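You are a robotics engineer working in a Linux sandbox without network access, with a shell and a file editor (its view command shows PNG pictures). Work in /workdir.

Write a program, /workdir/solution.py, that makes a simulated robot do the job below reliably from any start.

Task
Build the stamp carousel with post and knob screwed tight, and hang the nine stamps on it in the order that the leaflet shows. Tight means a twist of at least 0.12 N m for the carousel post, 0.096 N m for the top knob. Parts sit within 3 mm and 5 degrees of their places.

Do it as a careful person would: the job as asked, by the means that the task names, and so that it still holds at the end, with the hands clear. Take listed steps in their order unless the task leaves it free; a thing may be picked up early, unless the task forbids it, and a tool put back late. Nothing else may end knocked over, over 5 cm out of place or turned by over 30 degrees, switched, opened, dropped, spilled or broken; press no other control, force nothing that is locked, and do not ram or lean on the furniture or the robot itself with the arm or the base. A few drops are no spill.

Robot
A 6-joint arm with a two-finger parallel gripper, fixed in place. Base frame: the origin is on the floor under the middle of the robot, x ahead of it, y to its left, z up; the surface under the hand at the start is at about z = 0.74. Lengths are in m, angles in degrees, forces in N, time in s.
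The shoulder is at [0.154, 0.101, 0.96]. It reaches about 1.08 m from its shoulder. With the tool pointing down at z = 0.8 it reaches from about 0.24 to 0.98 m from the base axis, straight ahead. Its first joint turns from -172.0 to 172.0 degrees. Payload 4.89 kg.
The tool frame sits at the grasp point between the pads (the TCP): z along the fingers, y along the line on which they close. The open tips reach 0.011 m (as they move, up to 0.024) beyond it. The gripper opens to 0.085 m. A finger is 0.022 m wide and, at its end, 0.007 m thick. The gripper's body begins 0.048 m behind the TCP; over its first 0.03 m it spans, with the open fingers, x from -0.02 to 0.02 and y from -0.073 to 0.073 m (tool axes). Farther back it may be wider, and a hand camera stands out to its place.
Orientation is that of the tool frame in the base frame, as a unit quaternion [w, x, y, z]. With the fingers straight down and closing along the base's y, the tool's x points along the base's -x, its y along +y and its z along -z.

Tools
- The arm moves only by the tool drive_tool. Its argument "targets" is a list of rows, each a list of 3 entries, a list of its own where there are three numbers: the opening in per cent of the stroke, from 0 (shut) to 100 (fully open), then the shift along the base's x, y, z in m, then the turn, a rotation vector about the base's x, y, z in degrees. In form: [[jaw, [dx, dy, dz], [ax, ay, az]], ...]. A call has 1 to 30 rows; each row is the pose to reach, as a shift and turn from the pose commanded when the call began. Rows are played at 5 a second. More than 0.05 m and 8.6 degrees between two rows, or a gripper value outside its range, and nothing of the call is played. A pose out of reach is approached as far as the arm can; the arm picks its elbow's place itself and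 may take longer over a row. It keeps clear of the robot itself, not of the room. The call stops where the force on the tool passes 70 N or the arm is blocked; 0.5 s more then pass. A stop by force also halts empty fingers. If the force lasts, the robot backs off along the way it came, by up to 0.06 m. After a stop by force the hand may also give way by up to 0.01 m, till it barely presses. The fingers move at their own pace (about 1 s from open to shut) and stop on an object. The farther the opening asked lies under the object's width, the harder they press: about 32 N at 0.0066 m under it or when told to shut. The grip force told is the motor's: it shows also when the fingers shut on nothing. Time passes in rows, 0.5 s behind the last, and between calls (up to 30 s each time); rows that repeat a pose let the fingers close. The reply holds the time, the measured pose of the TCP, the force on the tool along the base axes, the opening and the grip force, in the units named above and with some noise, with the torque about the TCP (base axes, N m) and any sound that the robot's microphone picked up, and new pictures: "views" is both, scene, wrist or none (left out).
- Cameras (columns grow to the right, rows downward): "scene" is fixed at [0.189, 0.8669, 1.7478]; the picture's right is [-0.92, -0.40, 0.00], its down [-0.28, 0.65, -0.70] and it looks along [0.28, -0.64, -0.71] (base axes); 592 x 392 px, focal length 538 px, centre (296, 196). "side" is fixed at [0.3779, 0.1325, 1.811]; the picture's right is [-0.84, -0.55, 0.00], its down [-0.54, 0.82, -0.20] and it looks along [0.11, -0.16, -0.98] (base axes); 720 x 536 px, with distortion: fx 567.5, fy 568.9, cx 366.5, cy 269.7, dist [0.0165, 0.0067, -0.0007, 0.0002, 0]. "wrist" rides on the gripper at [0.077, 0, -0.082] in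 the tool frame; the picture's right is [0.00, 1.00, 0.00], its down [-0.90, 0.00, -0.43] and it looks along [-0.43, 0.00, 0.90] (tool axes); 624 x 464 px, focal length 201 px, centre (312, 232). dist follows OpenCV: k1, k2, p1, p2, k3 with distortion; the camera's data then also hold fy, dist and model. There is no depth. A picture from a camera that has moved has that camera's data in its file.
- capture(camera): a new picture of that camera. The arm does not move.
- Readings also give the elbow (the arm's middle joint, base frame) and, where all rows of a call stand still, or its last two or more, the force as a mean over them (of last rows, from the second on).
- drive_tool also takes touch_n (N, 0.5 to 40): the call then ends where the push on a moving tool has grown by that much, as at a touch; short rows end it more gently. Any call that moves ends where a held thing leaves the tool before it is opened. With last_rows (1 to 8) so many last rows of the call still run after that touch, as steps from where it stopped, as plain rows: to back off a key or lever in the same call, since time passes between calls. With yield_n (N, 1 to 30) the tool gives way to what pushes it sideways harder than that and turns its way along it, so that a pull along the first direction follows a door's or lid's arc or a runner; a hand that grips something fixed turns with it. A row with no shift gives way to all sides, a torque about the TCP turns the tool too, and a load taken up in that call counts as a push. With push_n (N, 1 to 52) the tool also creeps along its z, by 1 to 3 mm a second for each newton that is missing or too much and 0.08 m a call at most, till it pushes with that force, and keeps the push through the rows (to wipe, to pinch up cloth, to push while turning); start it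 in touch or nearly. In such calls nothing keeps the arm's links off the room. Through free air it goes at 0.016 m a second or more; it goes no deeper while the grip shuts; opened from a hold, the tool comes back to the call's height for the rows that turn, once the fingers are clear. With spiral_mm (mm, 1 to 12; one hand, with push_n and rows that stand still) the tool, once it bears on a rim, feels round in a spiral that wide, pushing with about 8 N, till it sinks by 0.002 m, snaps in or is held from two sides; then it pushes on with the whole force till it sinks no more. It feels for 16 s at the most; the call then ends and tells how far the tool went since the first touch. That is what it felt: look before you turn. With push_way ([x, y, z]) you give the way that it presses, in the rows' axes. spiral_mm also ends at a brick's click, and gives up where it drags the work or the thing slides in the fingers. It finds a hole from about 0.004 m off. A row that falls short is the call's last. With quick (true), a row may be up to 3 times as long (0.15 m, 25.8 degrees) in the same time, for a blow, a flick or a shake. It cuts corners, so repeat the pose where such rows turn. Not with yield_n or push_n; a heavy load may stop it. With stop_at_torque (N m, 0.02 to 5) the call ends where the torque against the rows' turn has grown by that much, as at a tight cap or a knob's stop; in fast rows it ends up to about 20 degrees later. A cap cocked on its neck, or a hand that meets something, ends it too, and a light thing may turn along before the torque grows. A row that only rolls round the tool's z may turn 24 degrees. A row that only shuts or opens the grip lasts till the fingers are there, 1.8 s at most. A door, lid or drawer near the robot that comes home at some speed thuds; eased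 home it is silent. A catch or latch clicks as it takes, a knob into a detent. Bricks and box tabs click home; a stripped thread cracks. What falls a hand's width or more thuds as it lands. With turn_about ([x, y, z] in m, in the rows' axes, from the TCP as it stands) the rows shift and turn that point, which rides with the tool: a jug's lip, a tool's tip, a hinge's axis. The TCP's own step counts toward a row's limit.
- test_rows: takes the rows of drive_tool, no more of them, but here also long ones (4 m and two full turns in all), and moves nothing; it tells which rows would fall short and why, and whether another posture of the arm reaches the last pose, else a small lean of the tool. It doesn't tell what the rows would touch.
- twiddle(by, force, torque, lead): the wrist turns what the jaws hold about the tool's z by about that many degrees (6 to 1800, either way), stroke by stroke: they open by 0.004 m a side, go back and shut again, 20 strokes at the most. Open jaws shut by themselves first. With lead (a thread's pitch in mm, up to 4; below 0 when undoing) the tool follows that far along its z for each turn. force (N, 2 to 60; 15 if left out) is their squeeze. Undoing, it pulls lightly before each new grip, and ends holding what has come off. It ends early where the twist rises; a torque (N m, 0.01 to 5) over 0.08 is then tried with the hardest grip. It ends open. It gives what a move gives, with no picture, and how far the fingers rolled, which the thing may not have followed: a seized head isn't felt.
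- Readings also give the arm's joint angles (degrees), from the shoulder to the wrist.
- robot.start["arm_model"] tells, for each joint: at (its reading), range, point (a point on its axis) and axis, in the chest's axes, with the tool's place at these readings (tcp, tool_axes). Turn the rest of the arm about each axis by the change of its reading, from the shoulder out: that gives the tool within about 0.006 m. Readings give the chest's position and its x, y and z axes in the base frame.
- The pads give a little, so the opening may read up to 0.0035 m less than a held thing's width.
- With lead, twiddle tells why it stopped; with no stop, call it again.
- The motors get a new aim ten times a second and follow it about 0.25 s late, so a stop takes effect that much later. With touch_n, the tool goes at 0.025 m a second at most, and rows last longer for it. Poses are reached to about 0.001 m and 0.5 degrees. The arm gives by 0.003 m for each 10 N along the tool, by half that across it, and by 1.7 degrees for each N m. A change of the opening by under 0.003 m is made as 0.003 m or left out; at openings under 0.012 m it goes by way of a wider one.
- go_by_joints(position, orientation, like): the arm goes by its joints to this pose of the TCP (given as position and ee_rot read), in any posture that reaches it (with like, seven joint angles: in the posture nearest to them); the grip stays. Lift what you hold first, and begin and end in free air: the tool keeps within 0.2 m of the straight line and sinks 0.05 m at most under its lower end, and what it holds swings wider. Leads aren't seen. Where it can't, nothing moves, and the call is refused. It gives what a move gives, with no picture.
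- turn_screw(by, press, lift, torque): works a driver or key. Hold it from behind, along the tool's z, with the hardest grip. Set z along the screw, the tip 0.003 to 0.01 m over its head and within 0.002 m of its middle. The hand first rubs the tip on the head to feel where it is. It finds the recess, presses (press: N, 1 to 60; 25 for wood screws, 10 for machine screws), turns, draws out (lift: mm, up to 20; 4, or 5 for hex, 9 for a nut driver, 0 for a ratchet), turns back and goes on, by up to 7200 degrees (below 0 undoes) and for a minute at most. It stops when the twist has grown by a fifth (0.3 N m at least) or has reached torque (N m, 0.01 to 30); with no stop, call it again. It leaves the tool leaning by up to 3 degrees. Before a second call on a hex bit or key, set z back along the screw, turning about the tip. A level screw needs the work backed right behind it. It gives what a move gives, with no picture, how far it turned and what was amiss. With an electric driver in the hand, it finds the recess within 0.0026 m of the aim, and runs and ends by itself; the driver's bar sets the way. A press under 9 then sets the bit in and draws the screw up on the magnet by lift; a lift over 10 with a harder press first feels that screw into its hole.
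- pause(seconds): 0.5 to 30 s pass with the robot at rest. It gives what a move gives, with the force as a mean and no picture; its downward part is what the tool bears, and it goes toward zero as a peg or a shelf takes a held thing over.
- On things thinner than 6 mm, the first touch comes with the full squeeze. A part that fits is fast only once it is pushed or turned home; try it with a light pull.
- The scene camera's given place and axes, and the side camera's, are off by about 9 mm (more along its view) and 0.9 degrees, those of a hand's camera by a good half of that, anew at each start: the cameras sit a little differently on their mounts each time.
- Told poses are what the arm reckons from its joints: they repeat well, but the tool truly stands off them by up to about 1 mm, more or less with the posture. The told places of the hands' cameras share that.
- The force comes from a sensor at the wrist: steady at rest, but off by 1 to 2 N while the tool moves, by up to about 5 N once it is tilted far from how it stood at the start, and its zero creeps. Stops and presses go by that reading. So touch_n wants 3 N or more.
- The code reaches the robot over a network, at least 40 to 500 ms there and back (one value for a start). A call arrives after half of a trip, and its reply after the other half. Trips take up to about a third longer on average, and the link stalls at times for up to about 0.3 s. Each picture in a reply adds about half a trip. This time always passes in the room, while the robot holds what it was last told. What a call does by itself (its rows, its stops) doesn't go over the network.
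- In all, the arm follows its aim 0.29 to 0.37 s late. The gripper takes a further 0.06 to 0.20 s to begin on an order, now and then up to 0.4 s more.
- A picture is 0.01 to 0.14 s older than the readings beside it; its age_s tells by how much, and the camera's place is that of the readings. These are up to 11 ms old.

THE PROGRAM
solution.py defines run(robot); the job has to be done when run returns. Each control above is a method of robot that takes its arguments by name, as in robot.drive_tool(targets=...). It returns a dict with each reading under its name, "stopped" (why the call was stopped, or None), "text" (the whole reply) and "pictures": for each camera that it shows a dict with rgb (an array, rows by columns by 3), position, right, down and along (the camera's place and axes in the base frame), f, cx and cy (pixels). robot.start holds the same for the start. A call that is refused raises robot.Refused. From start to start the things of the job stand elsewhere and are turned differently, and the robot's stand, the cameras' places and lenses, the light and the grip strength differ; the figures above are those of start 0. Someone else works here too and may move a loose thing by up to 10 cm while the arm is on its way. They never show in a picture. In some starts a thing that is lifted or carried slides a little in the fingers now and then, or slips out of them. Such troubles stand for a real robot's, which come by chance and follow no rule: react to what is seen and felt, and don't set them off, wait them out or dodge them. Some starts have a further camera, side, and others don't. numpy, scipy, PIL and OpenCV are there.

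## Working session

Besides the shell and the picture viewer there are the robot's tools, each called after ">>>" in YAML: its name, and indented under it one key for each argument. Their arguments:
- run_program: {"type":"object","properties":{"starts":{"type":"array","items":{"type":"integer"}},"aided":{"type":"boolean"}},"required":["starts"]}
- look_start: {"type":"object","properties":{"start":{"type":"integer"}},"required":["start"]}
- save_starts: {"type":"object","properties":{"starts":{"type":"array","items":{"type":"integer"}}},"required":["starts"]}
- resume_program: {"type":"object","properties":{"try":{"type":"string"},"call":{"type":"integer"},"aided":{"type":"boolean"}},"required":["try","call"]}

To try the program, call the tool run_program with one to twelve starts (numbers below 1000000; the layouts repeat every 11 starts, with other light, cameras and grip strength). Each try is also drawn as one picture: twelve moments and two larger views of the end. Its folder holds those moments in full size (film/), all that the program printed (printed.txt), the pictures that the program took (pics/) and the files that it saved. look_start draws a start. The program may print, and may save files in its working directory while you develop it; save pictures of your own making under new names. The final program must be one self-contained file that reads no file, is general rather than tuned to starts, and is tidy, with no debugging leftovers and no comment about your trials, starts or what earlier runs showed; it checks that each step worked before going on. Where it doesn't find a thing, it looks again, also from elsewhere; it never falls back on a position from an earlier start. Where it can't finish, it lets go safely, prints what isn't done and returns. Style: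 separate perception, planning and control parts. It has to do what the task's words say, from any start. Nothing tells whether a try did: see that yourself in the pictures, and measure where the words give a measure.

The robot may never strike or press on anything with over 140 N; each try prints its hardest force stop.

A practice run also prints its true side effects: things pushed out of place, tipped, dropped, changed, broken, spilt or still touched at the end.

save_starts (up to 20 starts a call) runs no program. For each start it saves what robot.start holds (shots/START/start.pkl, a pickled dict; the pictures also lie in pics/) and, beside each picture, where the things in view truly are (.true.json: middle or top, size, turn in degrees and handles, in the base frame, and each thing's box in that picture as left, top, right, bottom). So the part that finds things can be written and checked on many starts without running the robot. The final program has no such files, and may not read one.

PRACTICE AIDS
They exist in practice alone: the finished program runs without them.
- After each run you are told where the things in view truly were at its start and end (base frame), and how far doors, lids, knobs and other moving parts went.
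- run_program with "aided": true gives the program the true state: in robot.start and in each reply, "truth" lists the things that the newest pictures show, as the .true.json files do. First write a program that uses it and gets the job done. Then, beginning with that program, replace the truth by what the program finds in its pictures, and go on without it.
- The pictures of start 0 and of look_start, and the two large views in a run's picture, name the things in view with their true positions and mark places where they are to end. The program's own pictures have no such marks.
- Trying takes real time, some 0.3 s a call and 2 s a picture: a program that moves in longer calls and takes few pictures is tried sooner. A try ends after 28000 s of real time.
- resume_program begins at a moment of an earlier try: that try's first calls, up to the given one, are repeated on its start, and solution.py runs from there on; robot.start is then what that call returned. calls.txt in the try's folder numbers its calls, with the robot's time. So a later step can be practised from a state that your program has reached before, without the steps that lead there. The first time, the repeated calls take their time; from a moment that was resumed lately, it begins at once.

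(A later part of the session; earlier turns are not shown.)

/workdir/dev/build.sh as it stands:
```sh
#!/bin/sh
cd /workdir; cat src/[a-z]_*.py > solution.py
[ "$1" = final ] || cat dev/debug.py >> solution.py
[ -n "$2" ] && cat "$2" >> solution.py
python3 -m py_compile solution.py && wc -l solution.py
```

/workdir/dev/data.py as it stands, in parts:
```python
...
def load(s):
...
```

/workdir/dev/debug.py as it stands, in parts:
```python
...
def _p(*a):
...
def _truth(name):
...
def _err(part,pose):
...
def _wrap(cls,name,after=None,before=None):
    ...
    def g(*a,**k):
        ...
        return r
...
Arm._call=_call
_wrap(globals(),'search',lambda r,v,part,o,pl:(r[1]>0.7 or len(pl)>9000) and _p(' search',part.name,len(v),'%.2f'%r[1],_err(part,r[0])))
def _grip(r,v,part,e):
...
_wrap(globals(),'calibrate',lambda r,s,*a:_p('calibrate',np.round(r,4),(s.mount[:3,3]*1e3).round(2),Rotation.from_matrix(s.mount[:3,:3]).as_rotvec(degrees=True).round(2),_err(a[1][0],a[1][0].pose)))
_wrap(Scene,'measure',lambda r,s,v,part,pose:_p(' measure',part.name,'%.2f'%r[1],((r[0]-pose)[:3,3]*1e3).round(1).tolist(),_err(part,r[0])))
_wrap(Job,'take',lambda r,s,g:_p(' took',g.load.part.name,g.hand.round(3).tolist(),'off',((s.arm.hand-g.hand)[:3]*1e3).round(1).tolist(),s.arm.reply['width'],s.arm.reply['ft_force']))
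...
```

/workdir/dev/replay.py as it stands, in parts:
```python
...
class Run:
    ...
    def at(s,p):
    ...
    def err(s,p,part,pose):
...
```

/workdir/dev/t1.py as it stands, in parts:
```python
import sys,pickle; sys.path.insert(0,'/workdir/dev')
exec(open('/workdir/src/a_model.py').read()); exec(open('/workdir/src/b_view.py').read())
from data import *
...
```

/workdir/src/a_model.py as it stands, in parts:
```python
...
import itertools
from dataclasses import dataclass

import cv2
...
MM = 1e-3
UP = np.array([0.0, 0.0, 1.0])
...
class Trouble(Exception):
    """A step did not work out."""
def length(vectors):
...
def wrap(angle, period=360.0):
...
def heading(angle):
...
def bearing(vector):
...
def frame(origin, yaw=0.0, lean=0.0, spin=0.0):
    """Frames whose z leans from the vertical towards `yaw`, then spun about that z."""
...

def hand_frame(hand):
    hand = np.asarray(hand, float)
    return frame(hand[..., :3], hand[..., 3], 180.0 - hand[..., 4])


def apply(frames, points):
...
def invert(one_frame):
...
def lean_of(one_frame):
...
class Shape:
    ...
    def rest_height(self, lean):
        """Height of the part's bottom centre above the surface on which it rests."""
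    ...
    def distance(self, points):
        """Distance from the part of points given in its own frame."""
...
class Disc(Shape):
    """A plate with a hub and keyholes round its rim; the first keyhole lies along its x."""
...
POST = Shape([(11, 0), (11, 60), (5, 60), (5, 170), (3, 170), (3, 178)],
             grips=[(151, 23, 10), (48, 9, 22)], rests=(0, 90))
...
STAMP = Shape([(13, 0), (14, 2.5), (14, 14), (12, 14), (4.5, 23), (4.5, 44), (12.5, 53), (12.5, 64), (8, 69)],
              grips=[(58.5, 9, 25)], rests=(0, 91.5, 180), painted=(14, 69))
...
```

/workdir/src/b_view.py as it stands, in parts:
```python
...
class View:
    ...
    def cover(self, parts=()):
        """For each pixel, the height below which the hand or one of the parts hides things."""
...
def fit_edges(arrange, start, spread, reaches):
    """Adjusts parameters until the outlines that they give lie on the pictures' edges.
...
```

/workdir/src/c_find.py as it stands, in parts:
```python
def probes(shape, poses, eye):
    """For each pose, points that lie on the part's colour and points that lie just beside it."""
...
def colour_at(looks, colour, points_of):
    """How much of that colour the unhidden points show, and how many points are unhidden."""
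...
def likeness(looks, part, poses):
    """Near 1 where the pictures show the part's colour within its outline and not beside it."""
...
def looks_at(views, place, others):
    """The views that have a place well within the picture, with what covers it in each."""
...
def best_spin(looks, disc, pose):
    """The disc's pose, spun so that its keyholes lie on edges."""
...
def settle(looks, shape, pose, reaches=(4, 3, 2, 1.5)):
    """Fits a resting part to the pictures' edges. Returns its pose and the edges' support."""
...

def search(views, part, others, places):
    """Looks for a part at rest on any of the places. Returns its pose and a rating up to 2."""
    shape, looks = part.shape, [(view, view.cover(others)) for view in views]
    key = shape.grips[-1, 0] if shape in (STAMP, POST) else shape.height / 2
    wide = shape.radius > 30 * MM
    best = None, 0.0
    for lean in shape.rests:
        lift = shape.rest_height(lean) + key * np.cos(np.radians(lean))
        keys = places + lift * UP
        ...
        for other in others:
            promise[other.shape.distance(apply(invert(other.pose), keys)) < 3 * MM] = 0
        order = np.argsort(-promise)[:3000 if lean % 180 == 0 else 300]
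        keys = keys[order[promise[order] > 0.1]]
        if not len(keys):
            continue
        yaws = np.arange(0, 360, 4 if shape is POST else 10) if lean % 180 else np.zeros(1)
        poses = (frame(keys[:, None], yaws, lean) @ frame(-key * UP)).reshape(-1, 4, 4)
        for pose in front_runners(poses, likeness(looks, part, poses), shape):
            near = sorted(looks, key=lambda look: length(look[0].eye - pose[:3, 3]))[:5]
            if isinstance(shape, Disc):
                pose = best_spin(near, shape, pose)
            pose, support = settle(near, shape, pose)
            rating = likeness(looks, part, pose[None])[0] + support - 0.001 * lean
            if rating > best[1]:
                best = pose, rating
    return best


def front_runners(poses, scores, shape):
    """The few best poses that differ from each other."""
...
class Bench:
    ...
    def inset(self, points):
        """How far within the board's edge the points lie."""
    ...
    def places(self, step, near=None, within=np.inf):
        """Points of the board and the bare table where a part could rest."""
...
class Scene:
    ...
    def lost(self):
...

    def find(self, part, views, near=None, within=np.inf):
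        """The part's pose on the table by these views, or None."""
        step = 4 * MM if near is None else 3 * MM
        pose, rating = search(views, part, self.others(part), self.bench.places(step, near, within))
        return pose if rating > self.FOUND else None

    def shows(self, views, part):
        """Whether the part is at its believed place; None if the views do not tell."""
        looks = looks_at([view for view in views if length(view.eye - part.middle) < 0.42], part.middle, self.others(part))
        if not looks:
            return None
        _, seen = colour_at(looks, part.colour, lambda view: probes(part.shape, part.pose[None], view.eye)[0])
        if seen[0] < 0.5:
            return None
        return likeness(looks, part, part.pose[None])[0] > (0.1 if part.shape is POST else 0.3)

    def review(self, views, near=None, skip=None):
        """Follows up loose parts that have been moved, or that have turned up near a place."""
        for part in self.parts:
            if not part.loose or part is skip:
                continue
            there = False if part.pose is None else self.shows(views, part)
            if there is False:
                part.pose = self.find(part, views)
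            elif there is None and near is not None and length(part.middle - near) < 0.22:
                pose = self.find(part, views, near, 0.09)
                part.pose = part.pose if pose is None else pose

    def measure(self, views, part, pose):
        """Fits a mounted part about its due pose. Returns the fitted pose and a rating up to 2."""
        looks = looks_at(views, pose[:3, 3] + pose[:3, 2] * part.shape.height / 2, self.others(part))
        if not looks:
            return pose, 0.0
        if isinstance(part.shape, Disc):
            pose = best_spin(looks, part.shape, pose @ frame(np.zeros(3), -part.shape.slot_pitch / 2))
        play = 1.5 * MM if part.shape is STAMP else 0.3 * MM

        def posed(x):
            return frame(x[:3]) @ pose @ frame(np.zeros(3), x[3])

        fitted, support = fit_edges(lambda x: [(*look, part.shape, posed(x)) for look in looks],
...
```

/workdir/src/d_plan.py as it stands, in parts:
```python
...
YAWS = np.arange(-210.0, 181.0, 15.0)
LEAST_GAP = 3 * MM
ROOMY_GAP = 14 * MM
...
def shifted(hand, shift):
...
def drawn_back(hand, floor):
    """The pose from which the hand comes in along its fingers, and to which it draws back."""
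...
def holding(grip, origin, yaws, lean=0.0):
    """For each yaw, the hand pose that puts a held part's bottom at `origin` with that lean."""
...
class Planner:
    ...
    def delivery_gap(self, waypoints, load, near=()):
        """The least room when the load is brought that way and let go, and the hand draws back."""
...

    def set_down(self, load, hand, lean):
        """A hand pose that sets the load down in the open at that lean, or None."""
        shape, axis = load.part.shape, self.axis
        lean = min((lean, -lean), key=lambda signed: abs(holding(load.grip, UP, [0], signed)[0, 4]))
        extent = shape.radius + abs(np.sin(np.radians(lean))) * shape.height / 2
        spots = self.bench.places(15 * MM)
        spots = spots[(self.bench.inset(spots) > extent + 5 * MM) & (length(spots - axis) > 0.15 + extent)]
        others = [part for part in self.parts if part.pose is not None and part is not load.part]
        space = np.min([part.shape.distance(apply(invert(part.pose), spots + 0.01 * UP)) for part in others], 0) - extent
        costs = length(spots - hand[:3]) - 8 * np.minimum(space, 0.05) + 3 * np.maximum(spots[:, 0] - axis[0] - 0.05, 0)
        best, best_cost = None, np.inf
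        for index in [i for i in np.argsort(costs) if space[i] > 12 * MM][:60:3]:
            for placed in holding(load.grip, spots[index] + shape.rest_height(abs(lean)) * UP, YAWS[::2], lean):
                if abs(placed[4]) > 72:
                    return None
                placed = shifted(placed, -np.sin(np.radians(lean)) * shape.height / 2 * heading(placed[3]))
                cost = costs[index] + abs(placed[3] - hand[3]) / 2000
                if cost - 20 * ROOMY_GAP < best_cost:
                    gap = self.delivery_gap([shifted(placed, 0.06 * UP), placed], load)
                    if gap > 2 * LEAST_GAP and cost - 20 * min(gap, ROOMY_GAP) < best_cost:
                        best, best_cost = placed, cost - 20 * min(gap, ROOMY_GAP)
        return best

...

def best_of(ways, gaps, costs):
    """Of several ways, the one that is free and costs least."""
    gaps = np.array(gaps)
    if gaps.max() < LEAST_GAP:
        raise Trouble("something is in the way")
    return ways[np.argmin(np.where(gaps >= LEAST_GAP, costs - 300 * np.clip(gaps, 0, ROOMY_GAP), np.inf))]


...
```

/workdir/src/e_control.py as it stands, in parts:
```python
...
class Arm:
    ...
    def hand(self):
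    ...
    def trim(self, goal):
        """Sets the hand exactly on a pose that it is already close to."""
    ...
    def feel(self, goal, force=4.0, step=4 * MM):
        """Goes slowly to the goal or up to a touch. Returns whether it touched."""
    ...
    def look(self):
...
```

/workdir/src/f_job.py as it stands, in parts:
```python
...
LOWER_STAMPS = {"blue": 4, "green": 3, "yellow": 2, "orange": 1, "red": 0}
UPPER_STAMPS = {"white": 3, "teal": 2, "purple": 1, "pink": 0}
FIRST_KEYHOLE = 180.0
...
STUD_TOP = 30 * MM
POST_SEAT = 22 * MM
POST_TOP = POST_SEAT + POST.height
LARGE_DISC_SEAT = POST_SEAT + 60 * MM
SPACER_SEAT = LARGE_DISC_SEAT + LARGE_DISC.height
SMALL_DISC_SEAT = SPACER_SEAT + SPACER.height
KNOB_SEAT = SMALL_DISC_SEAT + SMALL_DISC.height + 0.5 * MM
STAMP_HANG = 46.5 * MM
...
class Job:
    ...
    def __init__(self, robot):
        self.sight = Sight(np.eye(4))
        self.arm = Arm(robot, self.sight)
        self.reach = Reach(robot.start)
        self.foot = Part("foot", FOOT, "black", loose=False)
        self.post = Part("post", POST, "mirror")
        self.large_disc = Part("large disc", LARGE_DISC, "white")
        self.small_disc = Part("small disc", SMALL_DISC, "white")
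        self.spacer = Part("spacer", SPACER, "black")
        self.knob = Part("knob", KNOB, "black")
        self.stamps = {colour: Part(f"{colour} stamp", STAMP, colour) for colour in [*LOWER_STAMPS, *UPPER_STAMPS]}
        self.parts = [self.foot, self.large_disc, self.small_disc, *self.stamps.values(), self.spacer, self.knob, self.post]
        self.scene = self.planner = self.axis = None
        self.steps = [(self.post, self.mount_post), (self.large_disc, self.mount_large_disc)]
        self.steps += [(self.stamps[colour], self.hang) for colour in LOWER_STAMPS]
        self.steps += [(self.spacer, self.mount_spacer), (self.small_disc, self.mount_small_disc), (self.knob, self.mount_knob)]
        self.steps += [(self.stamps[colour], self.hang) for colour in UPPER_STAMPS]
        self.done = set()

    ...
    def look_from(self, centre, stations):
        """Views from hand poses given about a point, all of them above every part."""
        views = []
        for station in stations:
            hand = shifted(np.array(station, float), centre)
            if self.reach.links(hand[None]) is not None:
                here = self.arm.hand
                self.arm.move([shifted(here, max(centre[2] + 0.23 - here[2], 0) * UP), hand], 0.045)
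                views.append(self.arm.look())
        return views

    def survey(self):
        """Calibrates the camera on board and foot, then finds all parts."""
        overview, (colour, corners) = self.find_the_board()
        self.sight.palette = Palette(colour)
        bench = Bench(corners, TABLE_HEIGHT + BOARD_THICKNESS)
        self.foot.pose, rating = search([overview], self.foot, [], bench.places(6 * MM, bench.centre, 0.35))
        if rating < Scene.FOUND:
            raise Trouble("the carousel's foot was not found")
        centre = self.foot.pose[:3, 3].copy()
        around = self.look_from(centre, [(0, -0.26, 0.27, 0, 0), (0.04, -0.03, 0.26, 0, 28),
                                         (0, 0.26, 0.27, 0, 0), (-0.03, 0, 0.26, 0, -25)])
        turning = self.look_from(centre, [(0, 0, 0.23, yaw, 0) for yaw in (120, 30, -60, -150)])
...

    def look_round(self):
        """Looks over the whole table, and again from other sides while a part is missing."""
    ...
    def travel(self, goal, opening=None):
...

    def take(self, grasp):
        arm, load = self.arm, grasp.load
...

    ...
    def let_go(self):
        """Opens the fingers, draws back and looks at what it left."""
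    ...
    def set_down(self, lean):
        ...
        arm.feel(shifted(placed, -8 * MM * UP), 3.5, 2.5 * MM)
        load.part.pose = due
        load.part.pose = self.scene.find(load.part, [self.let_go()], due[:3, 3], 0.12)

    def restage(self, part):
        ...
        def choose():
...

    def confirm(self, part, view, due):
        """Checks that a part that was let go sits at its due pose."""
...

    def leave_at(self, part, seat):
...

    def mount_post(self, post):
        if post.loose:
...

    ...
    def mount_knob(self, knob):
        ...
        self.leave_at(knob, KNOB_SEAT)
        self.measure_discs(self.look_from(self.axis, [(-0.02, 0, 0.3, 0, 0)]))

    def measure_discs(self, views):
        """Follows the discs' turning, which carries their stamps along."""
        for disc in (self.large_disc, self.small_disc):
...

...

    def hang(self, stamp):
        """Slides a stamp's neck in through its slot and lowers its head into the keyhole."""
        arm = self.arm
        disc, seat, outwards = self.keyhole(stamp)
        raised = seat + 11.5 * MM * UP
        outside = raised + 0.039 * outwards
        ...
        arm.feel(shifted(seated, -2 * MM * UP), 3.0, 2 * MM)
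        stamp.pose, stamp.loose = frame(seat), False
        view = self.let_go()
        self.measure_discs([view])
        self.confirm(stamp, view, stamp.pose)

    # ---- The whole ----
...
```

View /workdir/viz/a.png

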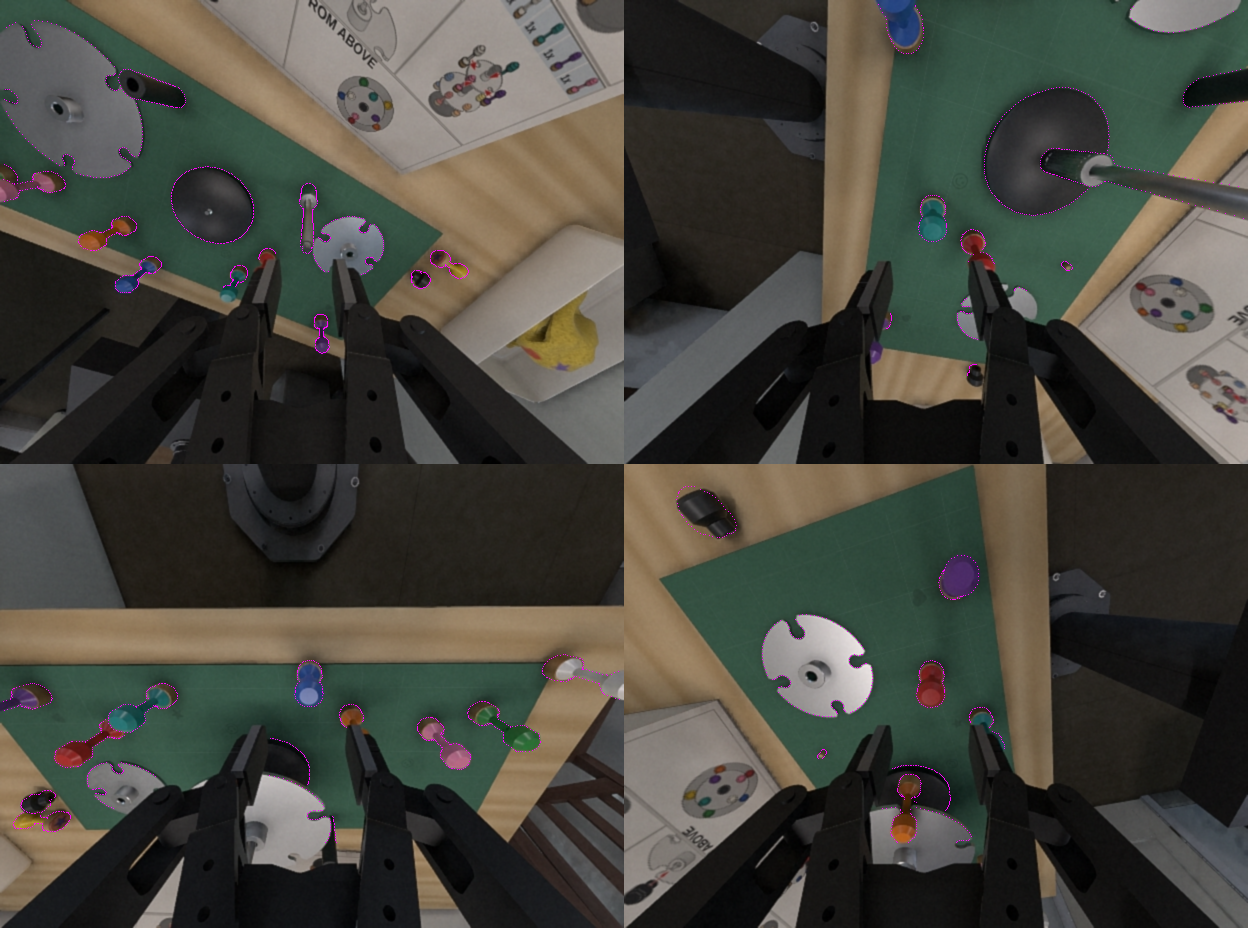

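```bash
cd /workdir && python3 - <<'EOF'
p='src/a_model.py'; s=open(p).read()
s=s.replace("from dataclasses import dataclass\n","from dataclasses import dataclass, replace\n")
s=s.replace('''def hand_frame(hand):''','''def about(point, angle):
    """The motion that turns things about the vertical through a point."""
    return frame(point, angle) @ frame(-point)


def hand_frame(hand):''')
open(p,'w').write(s)

p='src/c_find.py'; s=open(p).read()
s=s.replace('''def search(views, part, others, places):''','''def rate(looks, part, pose):
    """Fits a resting part from that pose on. Returns the fitted pose and a rating up to 2."""
    near = sorted(looks, key=lambda look: length(look[0].eye - pose[:3, 3]))[:5]
    if isinstance(part.shape, Disc):
        pose = best_spin(near, part.shape, pose)
    pose, support = settle(near, part.shape, pose)
    return pose, likeness(looks, part, pose[None])[0] + support - 0.001 * lean_of(pose)


def search(views, part, others, places):''')
s=s.replace('''        for pose in front_runners(poses, likeness(looks, part, poses), shape):
            near = sorted(looks, key=lambda look: length(look[0].eye - pose[:3, 3]))[:5]
            if isinstance(shape, Disc):
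                pose = best_spin(near, shape, pose)
            pose, support = settle(near, shape, pose)
            rating = likeness(looks, part, pose[None])[0] + support - 0.001 * lean
            if rating > best[1]:
                best = pose, rating
''','''        for pose in front_runners(poses, likeness(looks, part, poses), shape):
            best = max(best, rate(looks, part, pose), key=lambda fit: fit[1])
''')
i=s.index("    def find(self, part, views, near=None")
s=s[:i]+'''    def find(self, part, views, near=None, within=np.inf):
        """The part's pose on the table by these views, away from its believed place, or None."""
        step = 4 * MM if near is None else 3 * MM
        pose, rating = search(views, part, self.others(None), self.bench.places(step, near, within))
        return pose if rating > self.FOUND else None

    def follow(self, part, views):
        """Finds a part anew round its believed place. Returns whether it is still there."""
        believed, others = part.pose, self.others(part)
        kept, kept_rating = rate([(view, view.cover(others)) for view in views], part, believed)
        found, rating = search(views, part, others, self.bench.places(3 * MM, part.middle, 0.17))
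        part.pose, rating = (kept, kept_rating) if kept_rating > rating - 0.05 else (found, rating)
        if rating < self.FOUND:
            part.pose = None
            return False
        ends = np.outer([0, part.shape.height], UP)
        return length(apply(part.pose, ends) - apply(believed, ends)).max() < 5 * MM

    def shows(self, views, part):
        """Whether the part is at its believed place; None if the views do not tell."""
        looks = looks_at([view for view in views if length(view.eye - part.middle) < 0.42], part.middle, self.others(part))
        if not looks:
            return None
        _, seen = colour_at(looks, part.colour, lambda view: probes(part.shape, part.pose[None], view.eye)[0])
        if seen[0] < 0.5:
            return None
        return bool(likeness(looks, part, part.pose[None])[0] > (0.1 if part.shape is POST else 0.3))

    def review(self, views, near=None, skip=None):
        """Follows up loose parts that have been moved, or that have turned up near a place."""
        for part in self.parts:
            if not part.loose or part is skip:
                continue
            there = False if part.pose is None else self.shows(views, part)
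            if there is False:
                part.pose = None
                part.pose = self.find(part, views)
            elif there is None and near is not None and length(part.middle - near) < 0.22:
                pose = self.find(part, views, near, 0.09)
                part.pose = part.pose if pose is None else pose

    def measure(self, views, part):
        """How far a mounted part is seen from its believed place, and a rating up to 2."""
        looks = looks_at(views, part.middle, self.others(part))
        if not looks:
            return np.zeros(3), 0.0
        play = 1.5 * MM if part.shape is STAMP else 0.3 * MM
        shift, support = fit_edges(lambda x: [(*look, part.shape, frame(x) @ part.pose) for look in looks],
                                   np.zeros(3), [play, play, 3 * MM], (4, 3, 2, 1.5))
        return shift, support + likeness(looks, part, (frame(shift) @ part.pose)[None])[0]

    def follow_turn(self, views, disc, stamps):
        """Follows a mounted disc's turning, by its keyholes and the stamps that hang in them."""
        centre, group = disc.pose[:3, 3].copy(), [disc, *stamps]
        looks = [looks_at(views, part.middle, self.others(part)) for part in group]
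        spins = np.arange(-30, 30.1, 1.0)
        scores = sum((likeness(seen, stamp, about(centre, spins) @ stamp.pose)
                      for stamp, seen in zip(stamps, looks[1:]) if seen), np.zeros(len(spins)))
        starts = [0.0]
        if scores.max() > 0.5:
            starts.append(spins[np.argmax(scores)])
        elif not stamps:
            starts.append(wrap(bearing(best_spin(looks[0], disc.shape, disc.pose)[:3, 0]) - bearing(disc.pose[:3, 0]), disc.shape.slot_pitch))

        def arrange(x):
            motion = frame(x[1:]) @ about(centre, x[0])
            return [(*look, part.shape, motion @ part.pose) for part, seen in zip(group, looks) for look in seen]

        if looks[0]:
            fits = [fit_edges(arrange, [start, 0, 0, 0], [3, 0.3 * MM, 0.3 * MM, MM], (4, 3, 2, 1.5)) for start in starts]
            (spin, *_), support = max(fits, key=lambda fit: fit[1])
            if support > 0.3:
                for part in group:
                    part.pose = about(centre, spin) @ part.pose
'''
open(p,'w').write(s)

p='src/d_plan.py'; s=open(p).read()
i=s.index("    def set_down(self, load, hand, lean):"); j=s.index("def best_of(")
s=s[:i]+'''    def raising_grasps(self, part, handy_yaw):
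        """The free ways to take a lying part so that a tilt of the hand stands it up."""
        half = lean_of(part.pose) / 2
        grasps = self.grasps(part, (-half, half, 8 - half, half - 8), [handy_yaw])
        grasps = [grasp for grasp in grasps if abs(holding(grasp.load.grip, UP, [0])[0, 4]) < 60]
        return sorted(grasps, key=lambda grasp: grasp.hand[4] > 0)

    def set_down(self, load, hand, lean):
        """A hand pose that sets the load down in the open at that lean, fit to be taken again, or None."""
        shape, axis = load.part.shape, self.axis
        lean = min((lean, -lean), key=lambda signed: abs(holding(load.grip, UP, [0], signed)[0, 4]))
        if abs(holding(load.grip, UP, [0], lean)[0, 4]) > 72:
            return None
        lengthways = np.sin(np.radians(lean)) * shape.height / 2
        extent = shape.radius + abs(lengthways)
        spots = self.bench.places(15 * MM)
        spots = spots[(self.bench.inset(spots) > extent + 5 * MM) & (length(spots - axis) > 0.15 + extent)]
        others = [part for part in self.parts if part.pose is not None and part is not load.part]
        space = np.min([part.shape.distance(apply(invert(part.pose), spots + 0.01 * UP)) for part in others], 0) - extent
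        costs = length(spots - hand[:3]) - 8 * np.minimum(space, 0.05) + 3 * np.maximum(spots[:, 0] - axis[0] - 0.05, 0)
        yaws = sorted(YAWS[::2], key=lambda yaw: abs(yaw - hand[3]))
        best, best_cost = None, np.inf
        for index in [i for i in np.argsort(costs) if space[i] > 12 * MM][:90:3]:
            for placed in holding(load.grip, spots[index] + shape.rest_height(abs(lean)) * UP, yaws, lean):
                placed = shifted(placed, -lengthways * heading(placed[3]))
                cost = costs[index] + abs(placed[3] - hand[3]) / 2000
                if cost - 20 * ROOMY_GAP >= best_cost:
                    continue
                gap = self.delivery_gap([shifted(placed, 0.06 * UP), placed], load)
                cost -= 20 * min(gap, ROOMY_GAP)
                if gap > 2 * LEAST_GAP and cost < best_cost:
                    laid = replace(load.part, pose=hand_frame(placed) @ load.grip)
                    if not 30 < abs(lean) < 150 or self.raising_grasps(laid, placed[3]):
                        best, best_cost = placed, cost
        return best

    def restaging(self, part, hand):
        """A grasp and a lean to set the part down at: upright if it can be, else a step towards it."""
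        lean, tries = lean_of(part.pose), [((0,), 0), ((-20, 20), 0), ((-35, 35), 0), ((-55, -70), 0)]
        if lean > 150:
            tries = [((-45, 45), 90), ((0, -20, 20), 180)]
        elif lean > 30:
            tries = [(None, 0), ((0, -15, 15), lean), ((-35, 35), lean)]
        for pitches, new_lean in tries:
            grasps = self.grasps(part, pitches, [hand[3]]) if pitches else self.raising_grasps(part, hand[3])
            for grasp in grasps[:3]:
                if self.set_down(grasp.load, grasp.hand, new_lean) is not None:
                    return grasp, new_lean
        raise Trouble("there is no room to take it")


'''+s[j:]
open(p,'w').write(s)

p='src/f_job.py'; s=open(p).read()
i=s.index("        views = []\n        for _ in range(8):\n            if part.pose is None:"); j=s.index("    def take(self, grasp):")
s=s[:i]+'''        views, sure = [], False
        for _ in range(8):
            if part.pose is None:
                self.look_round()
            if part.pose is None:
                raise Trouble("it was not found")
            grasp, sequel = choose()
            hover = drawn_back(grasp.hand, self.axis[2])
            if sure and np.all(np.abs(hover - self.arm.hand) < [0.015, 0.015, 0.015, 16, 6]):
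                self.arm.opening = grasp.opening
                self.arm.trim(hover)
                return grasp, sequel
            self.travel(hover, grasp.opening)
            view, believed, missing = self.arm.look(), part.pose, self.scene.lost()
            self.scene.review([view], part.middle, skip=part)
            views = views + [view] if self.scene.shows([view], part) else [view]
            sure = self.scene.follow(part, views)
            if not sure:
                part.pose = believed if part.pose is None else part.pose
                views = [view, *self.look_across(part.middle)]
                self.scene.follow(part, views)
            if any(other not in missing for other in self.scene.lost()):
                self.look_round()
                sure = False
        raise Trouble("it could not be made out for sure")

'''+s[j:]
s=s.replace('''    def survey(self):''','''    def look_across(self, place):
        """A view of a place from above, with the camera on another side than now."""
        here = self.arm.hand
        for yaw, back in itertools.product(sorted(here[3] + np.array([-90, 90]), key=abs), (0.0, 0.08, 0.16)):
            views = self.look_from(np.array([*place[:2], self.axis[2]]), [(-back, 0, 0.26, yaw, 0)])
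            if views:
                return views
        return []

    def survey(self):''')
s=s.replace('''        load.part.pose = due
        load.part.pose = self.scene.find(load.part, [self.let_go()], due[:3, 3], 0.12)
''','''        load.part.pose = due
        self.scene.follow(load.part, [self.let_go()])
''')
i=s.index("    def confirm(self"); j=s.index("    def mount_post(")
s=s[:i]+'''    def leave_at(self, part, pose):
        """Lets a mounted part go and checks that it sits at that pose."""
        part.pose, part.loose = pose, False
        views = [self.let_go()]
        for last_look in (False, True):
            self.follow_discs(views)
            shift, rating = self.scene.measure(views, part)
            if rating > 0.8 and length(shift[:2]) < 2.5 * MM and abs(shift[2]) < 3.5 * MM:
                return
            if not last_look:
                views += self.look_across(part.middle)
        part.pose, part.loose = None, True
        raise Trouble("it is not seen in its place")

    def seat(self, height):
        return frame(self.axis + height * UP, FIRST_KEYHOLE)

'''+s[j:]
for n in ('POST_SEAT','LARGE_DISC_SEAT','SPACER_SEAT','SMALL_DISC_SEAT','KNOB_SEAT'):
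    import re
    s=re.sub(r'self.leave_at\((\w+), %s\)'%n, r'self.leave_at(\1, self.seat(%s))'%n, s)
s=s.replace('''        self.measure_discs(self.look_from(self.axis, [(-0.02, 0, 0.3, 0, 0)]))

    def measure_discs''','''
    def measure_discs''')
i=s.index("    def measure_discs(self"); j=s.index("    def hang(self")
s=s[:i]+'''    def follow_discs(self, views):
        for disc, plan in self.keyholes.items():
            if not disc.loose:
                self.scene.follow_turn(views, disc, [self.stamps[colour] for colour in plan if not self.stamps[colour].loose])

    def keyhole(self, stamp):
        """Where a stamp's bottom is when it hangs, the way out of its keyhole, and its disc's turn."""
        disc = self.large_disc if stamp.colour in LOWER_STAMPS else self.small_disc
        first = bearing(disc.pose[:3, 0])
        outwards = heading(first + self.keyholes[disc][stamp.colour] * disc.shape.slot_pitch)
        seat = disc.pose[:3, 3] + disc.shape.slot_radius * outwards + (Disc.PLATE - STAMP_HANG) * UP
        return seat, outwards, wrap(first - FIRST_KEYHOLE)

'''+s[j:]
s=s.replace("        self.scene = self.planner = self.axis = None\n","        self.keyholes = {self.large_disc: LOWER_STAMPS, self.small_disc: UPPER_STAMPS}\n        self.scene = self.planner = self.axis = None\n")
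s=s.replace("        disc, seat, outwards = self.keyhole(stamp)\n","        seat, outwards, turn = self.keyhole(stamp)\n")
s=s.replace('''        stamp.pose, stamp.loose = frame(seat), False
        view = self.let_go()
        self.measure_discs([view])
        self.confirm(stamp, view, stamp.pose)
''','''        if abs(turn) > 2.0:
            seat = self.turn_back(stamp, seat, turn)
        self.leave_at(stamp, frame(seat))

    def turn_back(self, stamp, seat, turn):
        """Draws a disc that has turned back, by the stamp just hung in it. Returns the stamp's new place."""
        disc = self.large_disc if stamp.colour in LOWER_STAMPS else self.small_disc
        start = self.arm.hand
        for angle in np.linspace(0, -turn, 2 + int(abs(turn) / 8))[1:]:
            if self.arm.feel(shifted(start, apply(about(self.axis, angle), seat[None])[0] - seat), 4.0, 2 * MM):
                break
        reached = seat + self.arm.hand[:3] - start[:3]
        motion = about(self.axis, bearing(reached - self.axis) - bearing(seat - self.axis))
        for part in [disc, *(self.stamps[colour] for colour in self.keyholes[disc] if not self.stamps[colour].loose)]:
            part.pose = motion @ part.pose
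        return apply(motion, seat[None])[0]
''')
s=s.replace("self.measure_discs(","self.follow_discs(")
open(p,'w').write(s)

p='dev/debug.py'; s=open(p).read()
s=s.replace("_wrap(Scene,'measure',lambda r,s,v,part,pose:_p(' measure',part.name,'%.2f'%r[1],((r[0]-pose)[:3,3]*1e3).round(1).tolist(),_err(part,r[0])))",
"""_wrap(Scene,'measure',lambda r,s,v,part:_p(' measure',part.name,'%.2f'%r[1],(r[0]*1e3).round(1).tolist(),_err(part,part.pose)))
_wrap(Scene,'follow',lambda r,s,part,v:_p(' follow',part.name,len(v),r,_S.get('best'),_err(part,part.pose)))
_wrap(Scene,'follow_turn',lambda r,s,v,d,st:_p(' turn',d.name,len(st),'%.1f'%wrap(bearing(d.pose[:3,0])-180),_truth(d.name) and 'true %.0f'%wrap(_truth(d.name)['yaw']+90,d.shape.slot_pitch)))""")
s=s.replace("_wrap(globals(),'search',lambda r,v,part,o,pl:(r[1]>0.7 or len(pl)>9000) and _p(' search',part.name,len(v),'%.2f'%r[1],_err(part,r[0])))",
"""_wrap(globals(),'search',lambda r,v,part,o,pl:_S.update(best='%.2f'%r[1]))
_wrap(Scene,'find',lambda r,s,part,v,*a:(r is not None or not a) and _p(' find',part.name,len(v),_S['best'],_err(part,r)))""")
open(p,'w').write(s)
EOF
sh dev/build.sh; cat > dev/a1.py <<'EOF'
exec(open('/workdir/dev/replay.py').read())
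r=Run('012_start0'); j=r.at(35); y=r.P['yellow']
t=time.time(); g,lean=j.planner.restaging(y,j.arm.hand); print(g.hand,lean,j.planner.set_down(g.load,g.hand,lean),time.time()-t)
for p,n in ((10,'post'),(26,'blue'),(157,'knob')):
    j=r.at(p); t=time.time(); print(j.scene.follow(r.P[n],[r.view(p)]),r.err(p,r.P[n],r.P[n].pose),time.time()-t)
for p,n in ((16,'teal'),(26,'blue'),(144,'red')):
    j=r.at(p); old={q:q.pose for q in j.parts}; j.scene.review([r.view(p)],r.P[n].middle,r.P[n]); print([q.name for q in j.parts if q.pose is not old[q]])
for p in (28,31,143,146,153,156,163,164,167,171,174,177,178,179):
    for off in (0,10):
        j=r.at(p)
        for d,plan in j.keyholes.items():
            if d.loose: continue
            d.pose=frame(d.pose[:3,3],180+off)
            for c in plan:
                if not j.stamps[c].loose: j.stamps[c].pose=frame(j.keyhole(j.stamps[c])[0])
        j.follow_discs([r.view(p)]); print(p,off,[round(wrap(bearing(d.pose[:3,0])-180),1) for d in j.keyholes if not d.loose],end='  ')
    print()
EOF
python3 dev/a1.py
```

```text
1789 solution.py
[  0.64626428   0.17743441   0.77240994 -90.50305137   0.        ] 91.30841577658502 [ 0.66724332  0.28855166  0.77312571 30.          0.        ] 4.573312997817993
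True [0.6911, -0.1132, 0.8346] lean 0 ERR [-0.9, -0.2, -0.4] tilt 0 0.8378636837005615
True [0.4395, 0.0635, 0.7801] lean 0 ERR [-0.5, -0.5, 0.1] tilt 0 0.29699206352233887
False [0.6535, -0.3714, 0.7524] lean 67 ERR [0.5, -0.4, -0.6] tilt 66 0.23535990715026855
[]
[]
[]
28 0 [np.float64(1.4)]  28 10 [np.float64(1.4)]  
31 0 [np.float64(1.8)]  31 10 [np.float64(1.8)]  
143 0 [np.float64(-0.4)]  143 10 [np.float64(-0.5)]  
146 0 [np.float64(-0.0)]  146 10 [np.float64(-0.0)]  
153 0 [np.float64(-0.2)]  153 10 [np.float64(-0.2)]  
156 0 [np.float64(-0.5), np.float64(0.3)]  156 10 [np.float64(-0.5), np.float64(0.3)]  
163 0 [np.float64(-0.3), np.float64(0.3)]  163 10 [np.float64(-0.5), np.float64(0.3)]  
164 0 [np.float64(-0.2), np.float64(0.4)]  164 10 [np.float64(-0.2), np.float64(0.4)]  
167 0 [np.float64(-0.2), np.float64(0.8)]  167 10 [np.float64(-0.2), np.float64(6.5)]  
171 0 [np.float64(-0.2), np.float64(1.0)]  171 10 [np.float64(9.6), np.float64(1.0)]  
174 0 [np.float64(-0.0), np.float64(-0.1)]  174 10 [np.float64(11.5), np.float64(-0.1)]  
177 0 [np.float64(-0.0), np.float64(0.1)]  177 10 [np.float64(-0.0), np.float64(0.1)]  
178 0 [np.float64(-0.5), np.float64(0.2)]  178 10 [np.float64(-0.5), np.float64(0.2)]  
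179 0 [np.float64(-0.1), np.float64(-0.1)]  179 10 [np.float64(-0.1), np.float64(-0.1)]  
```

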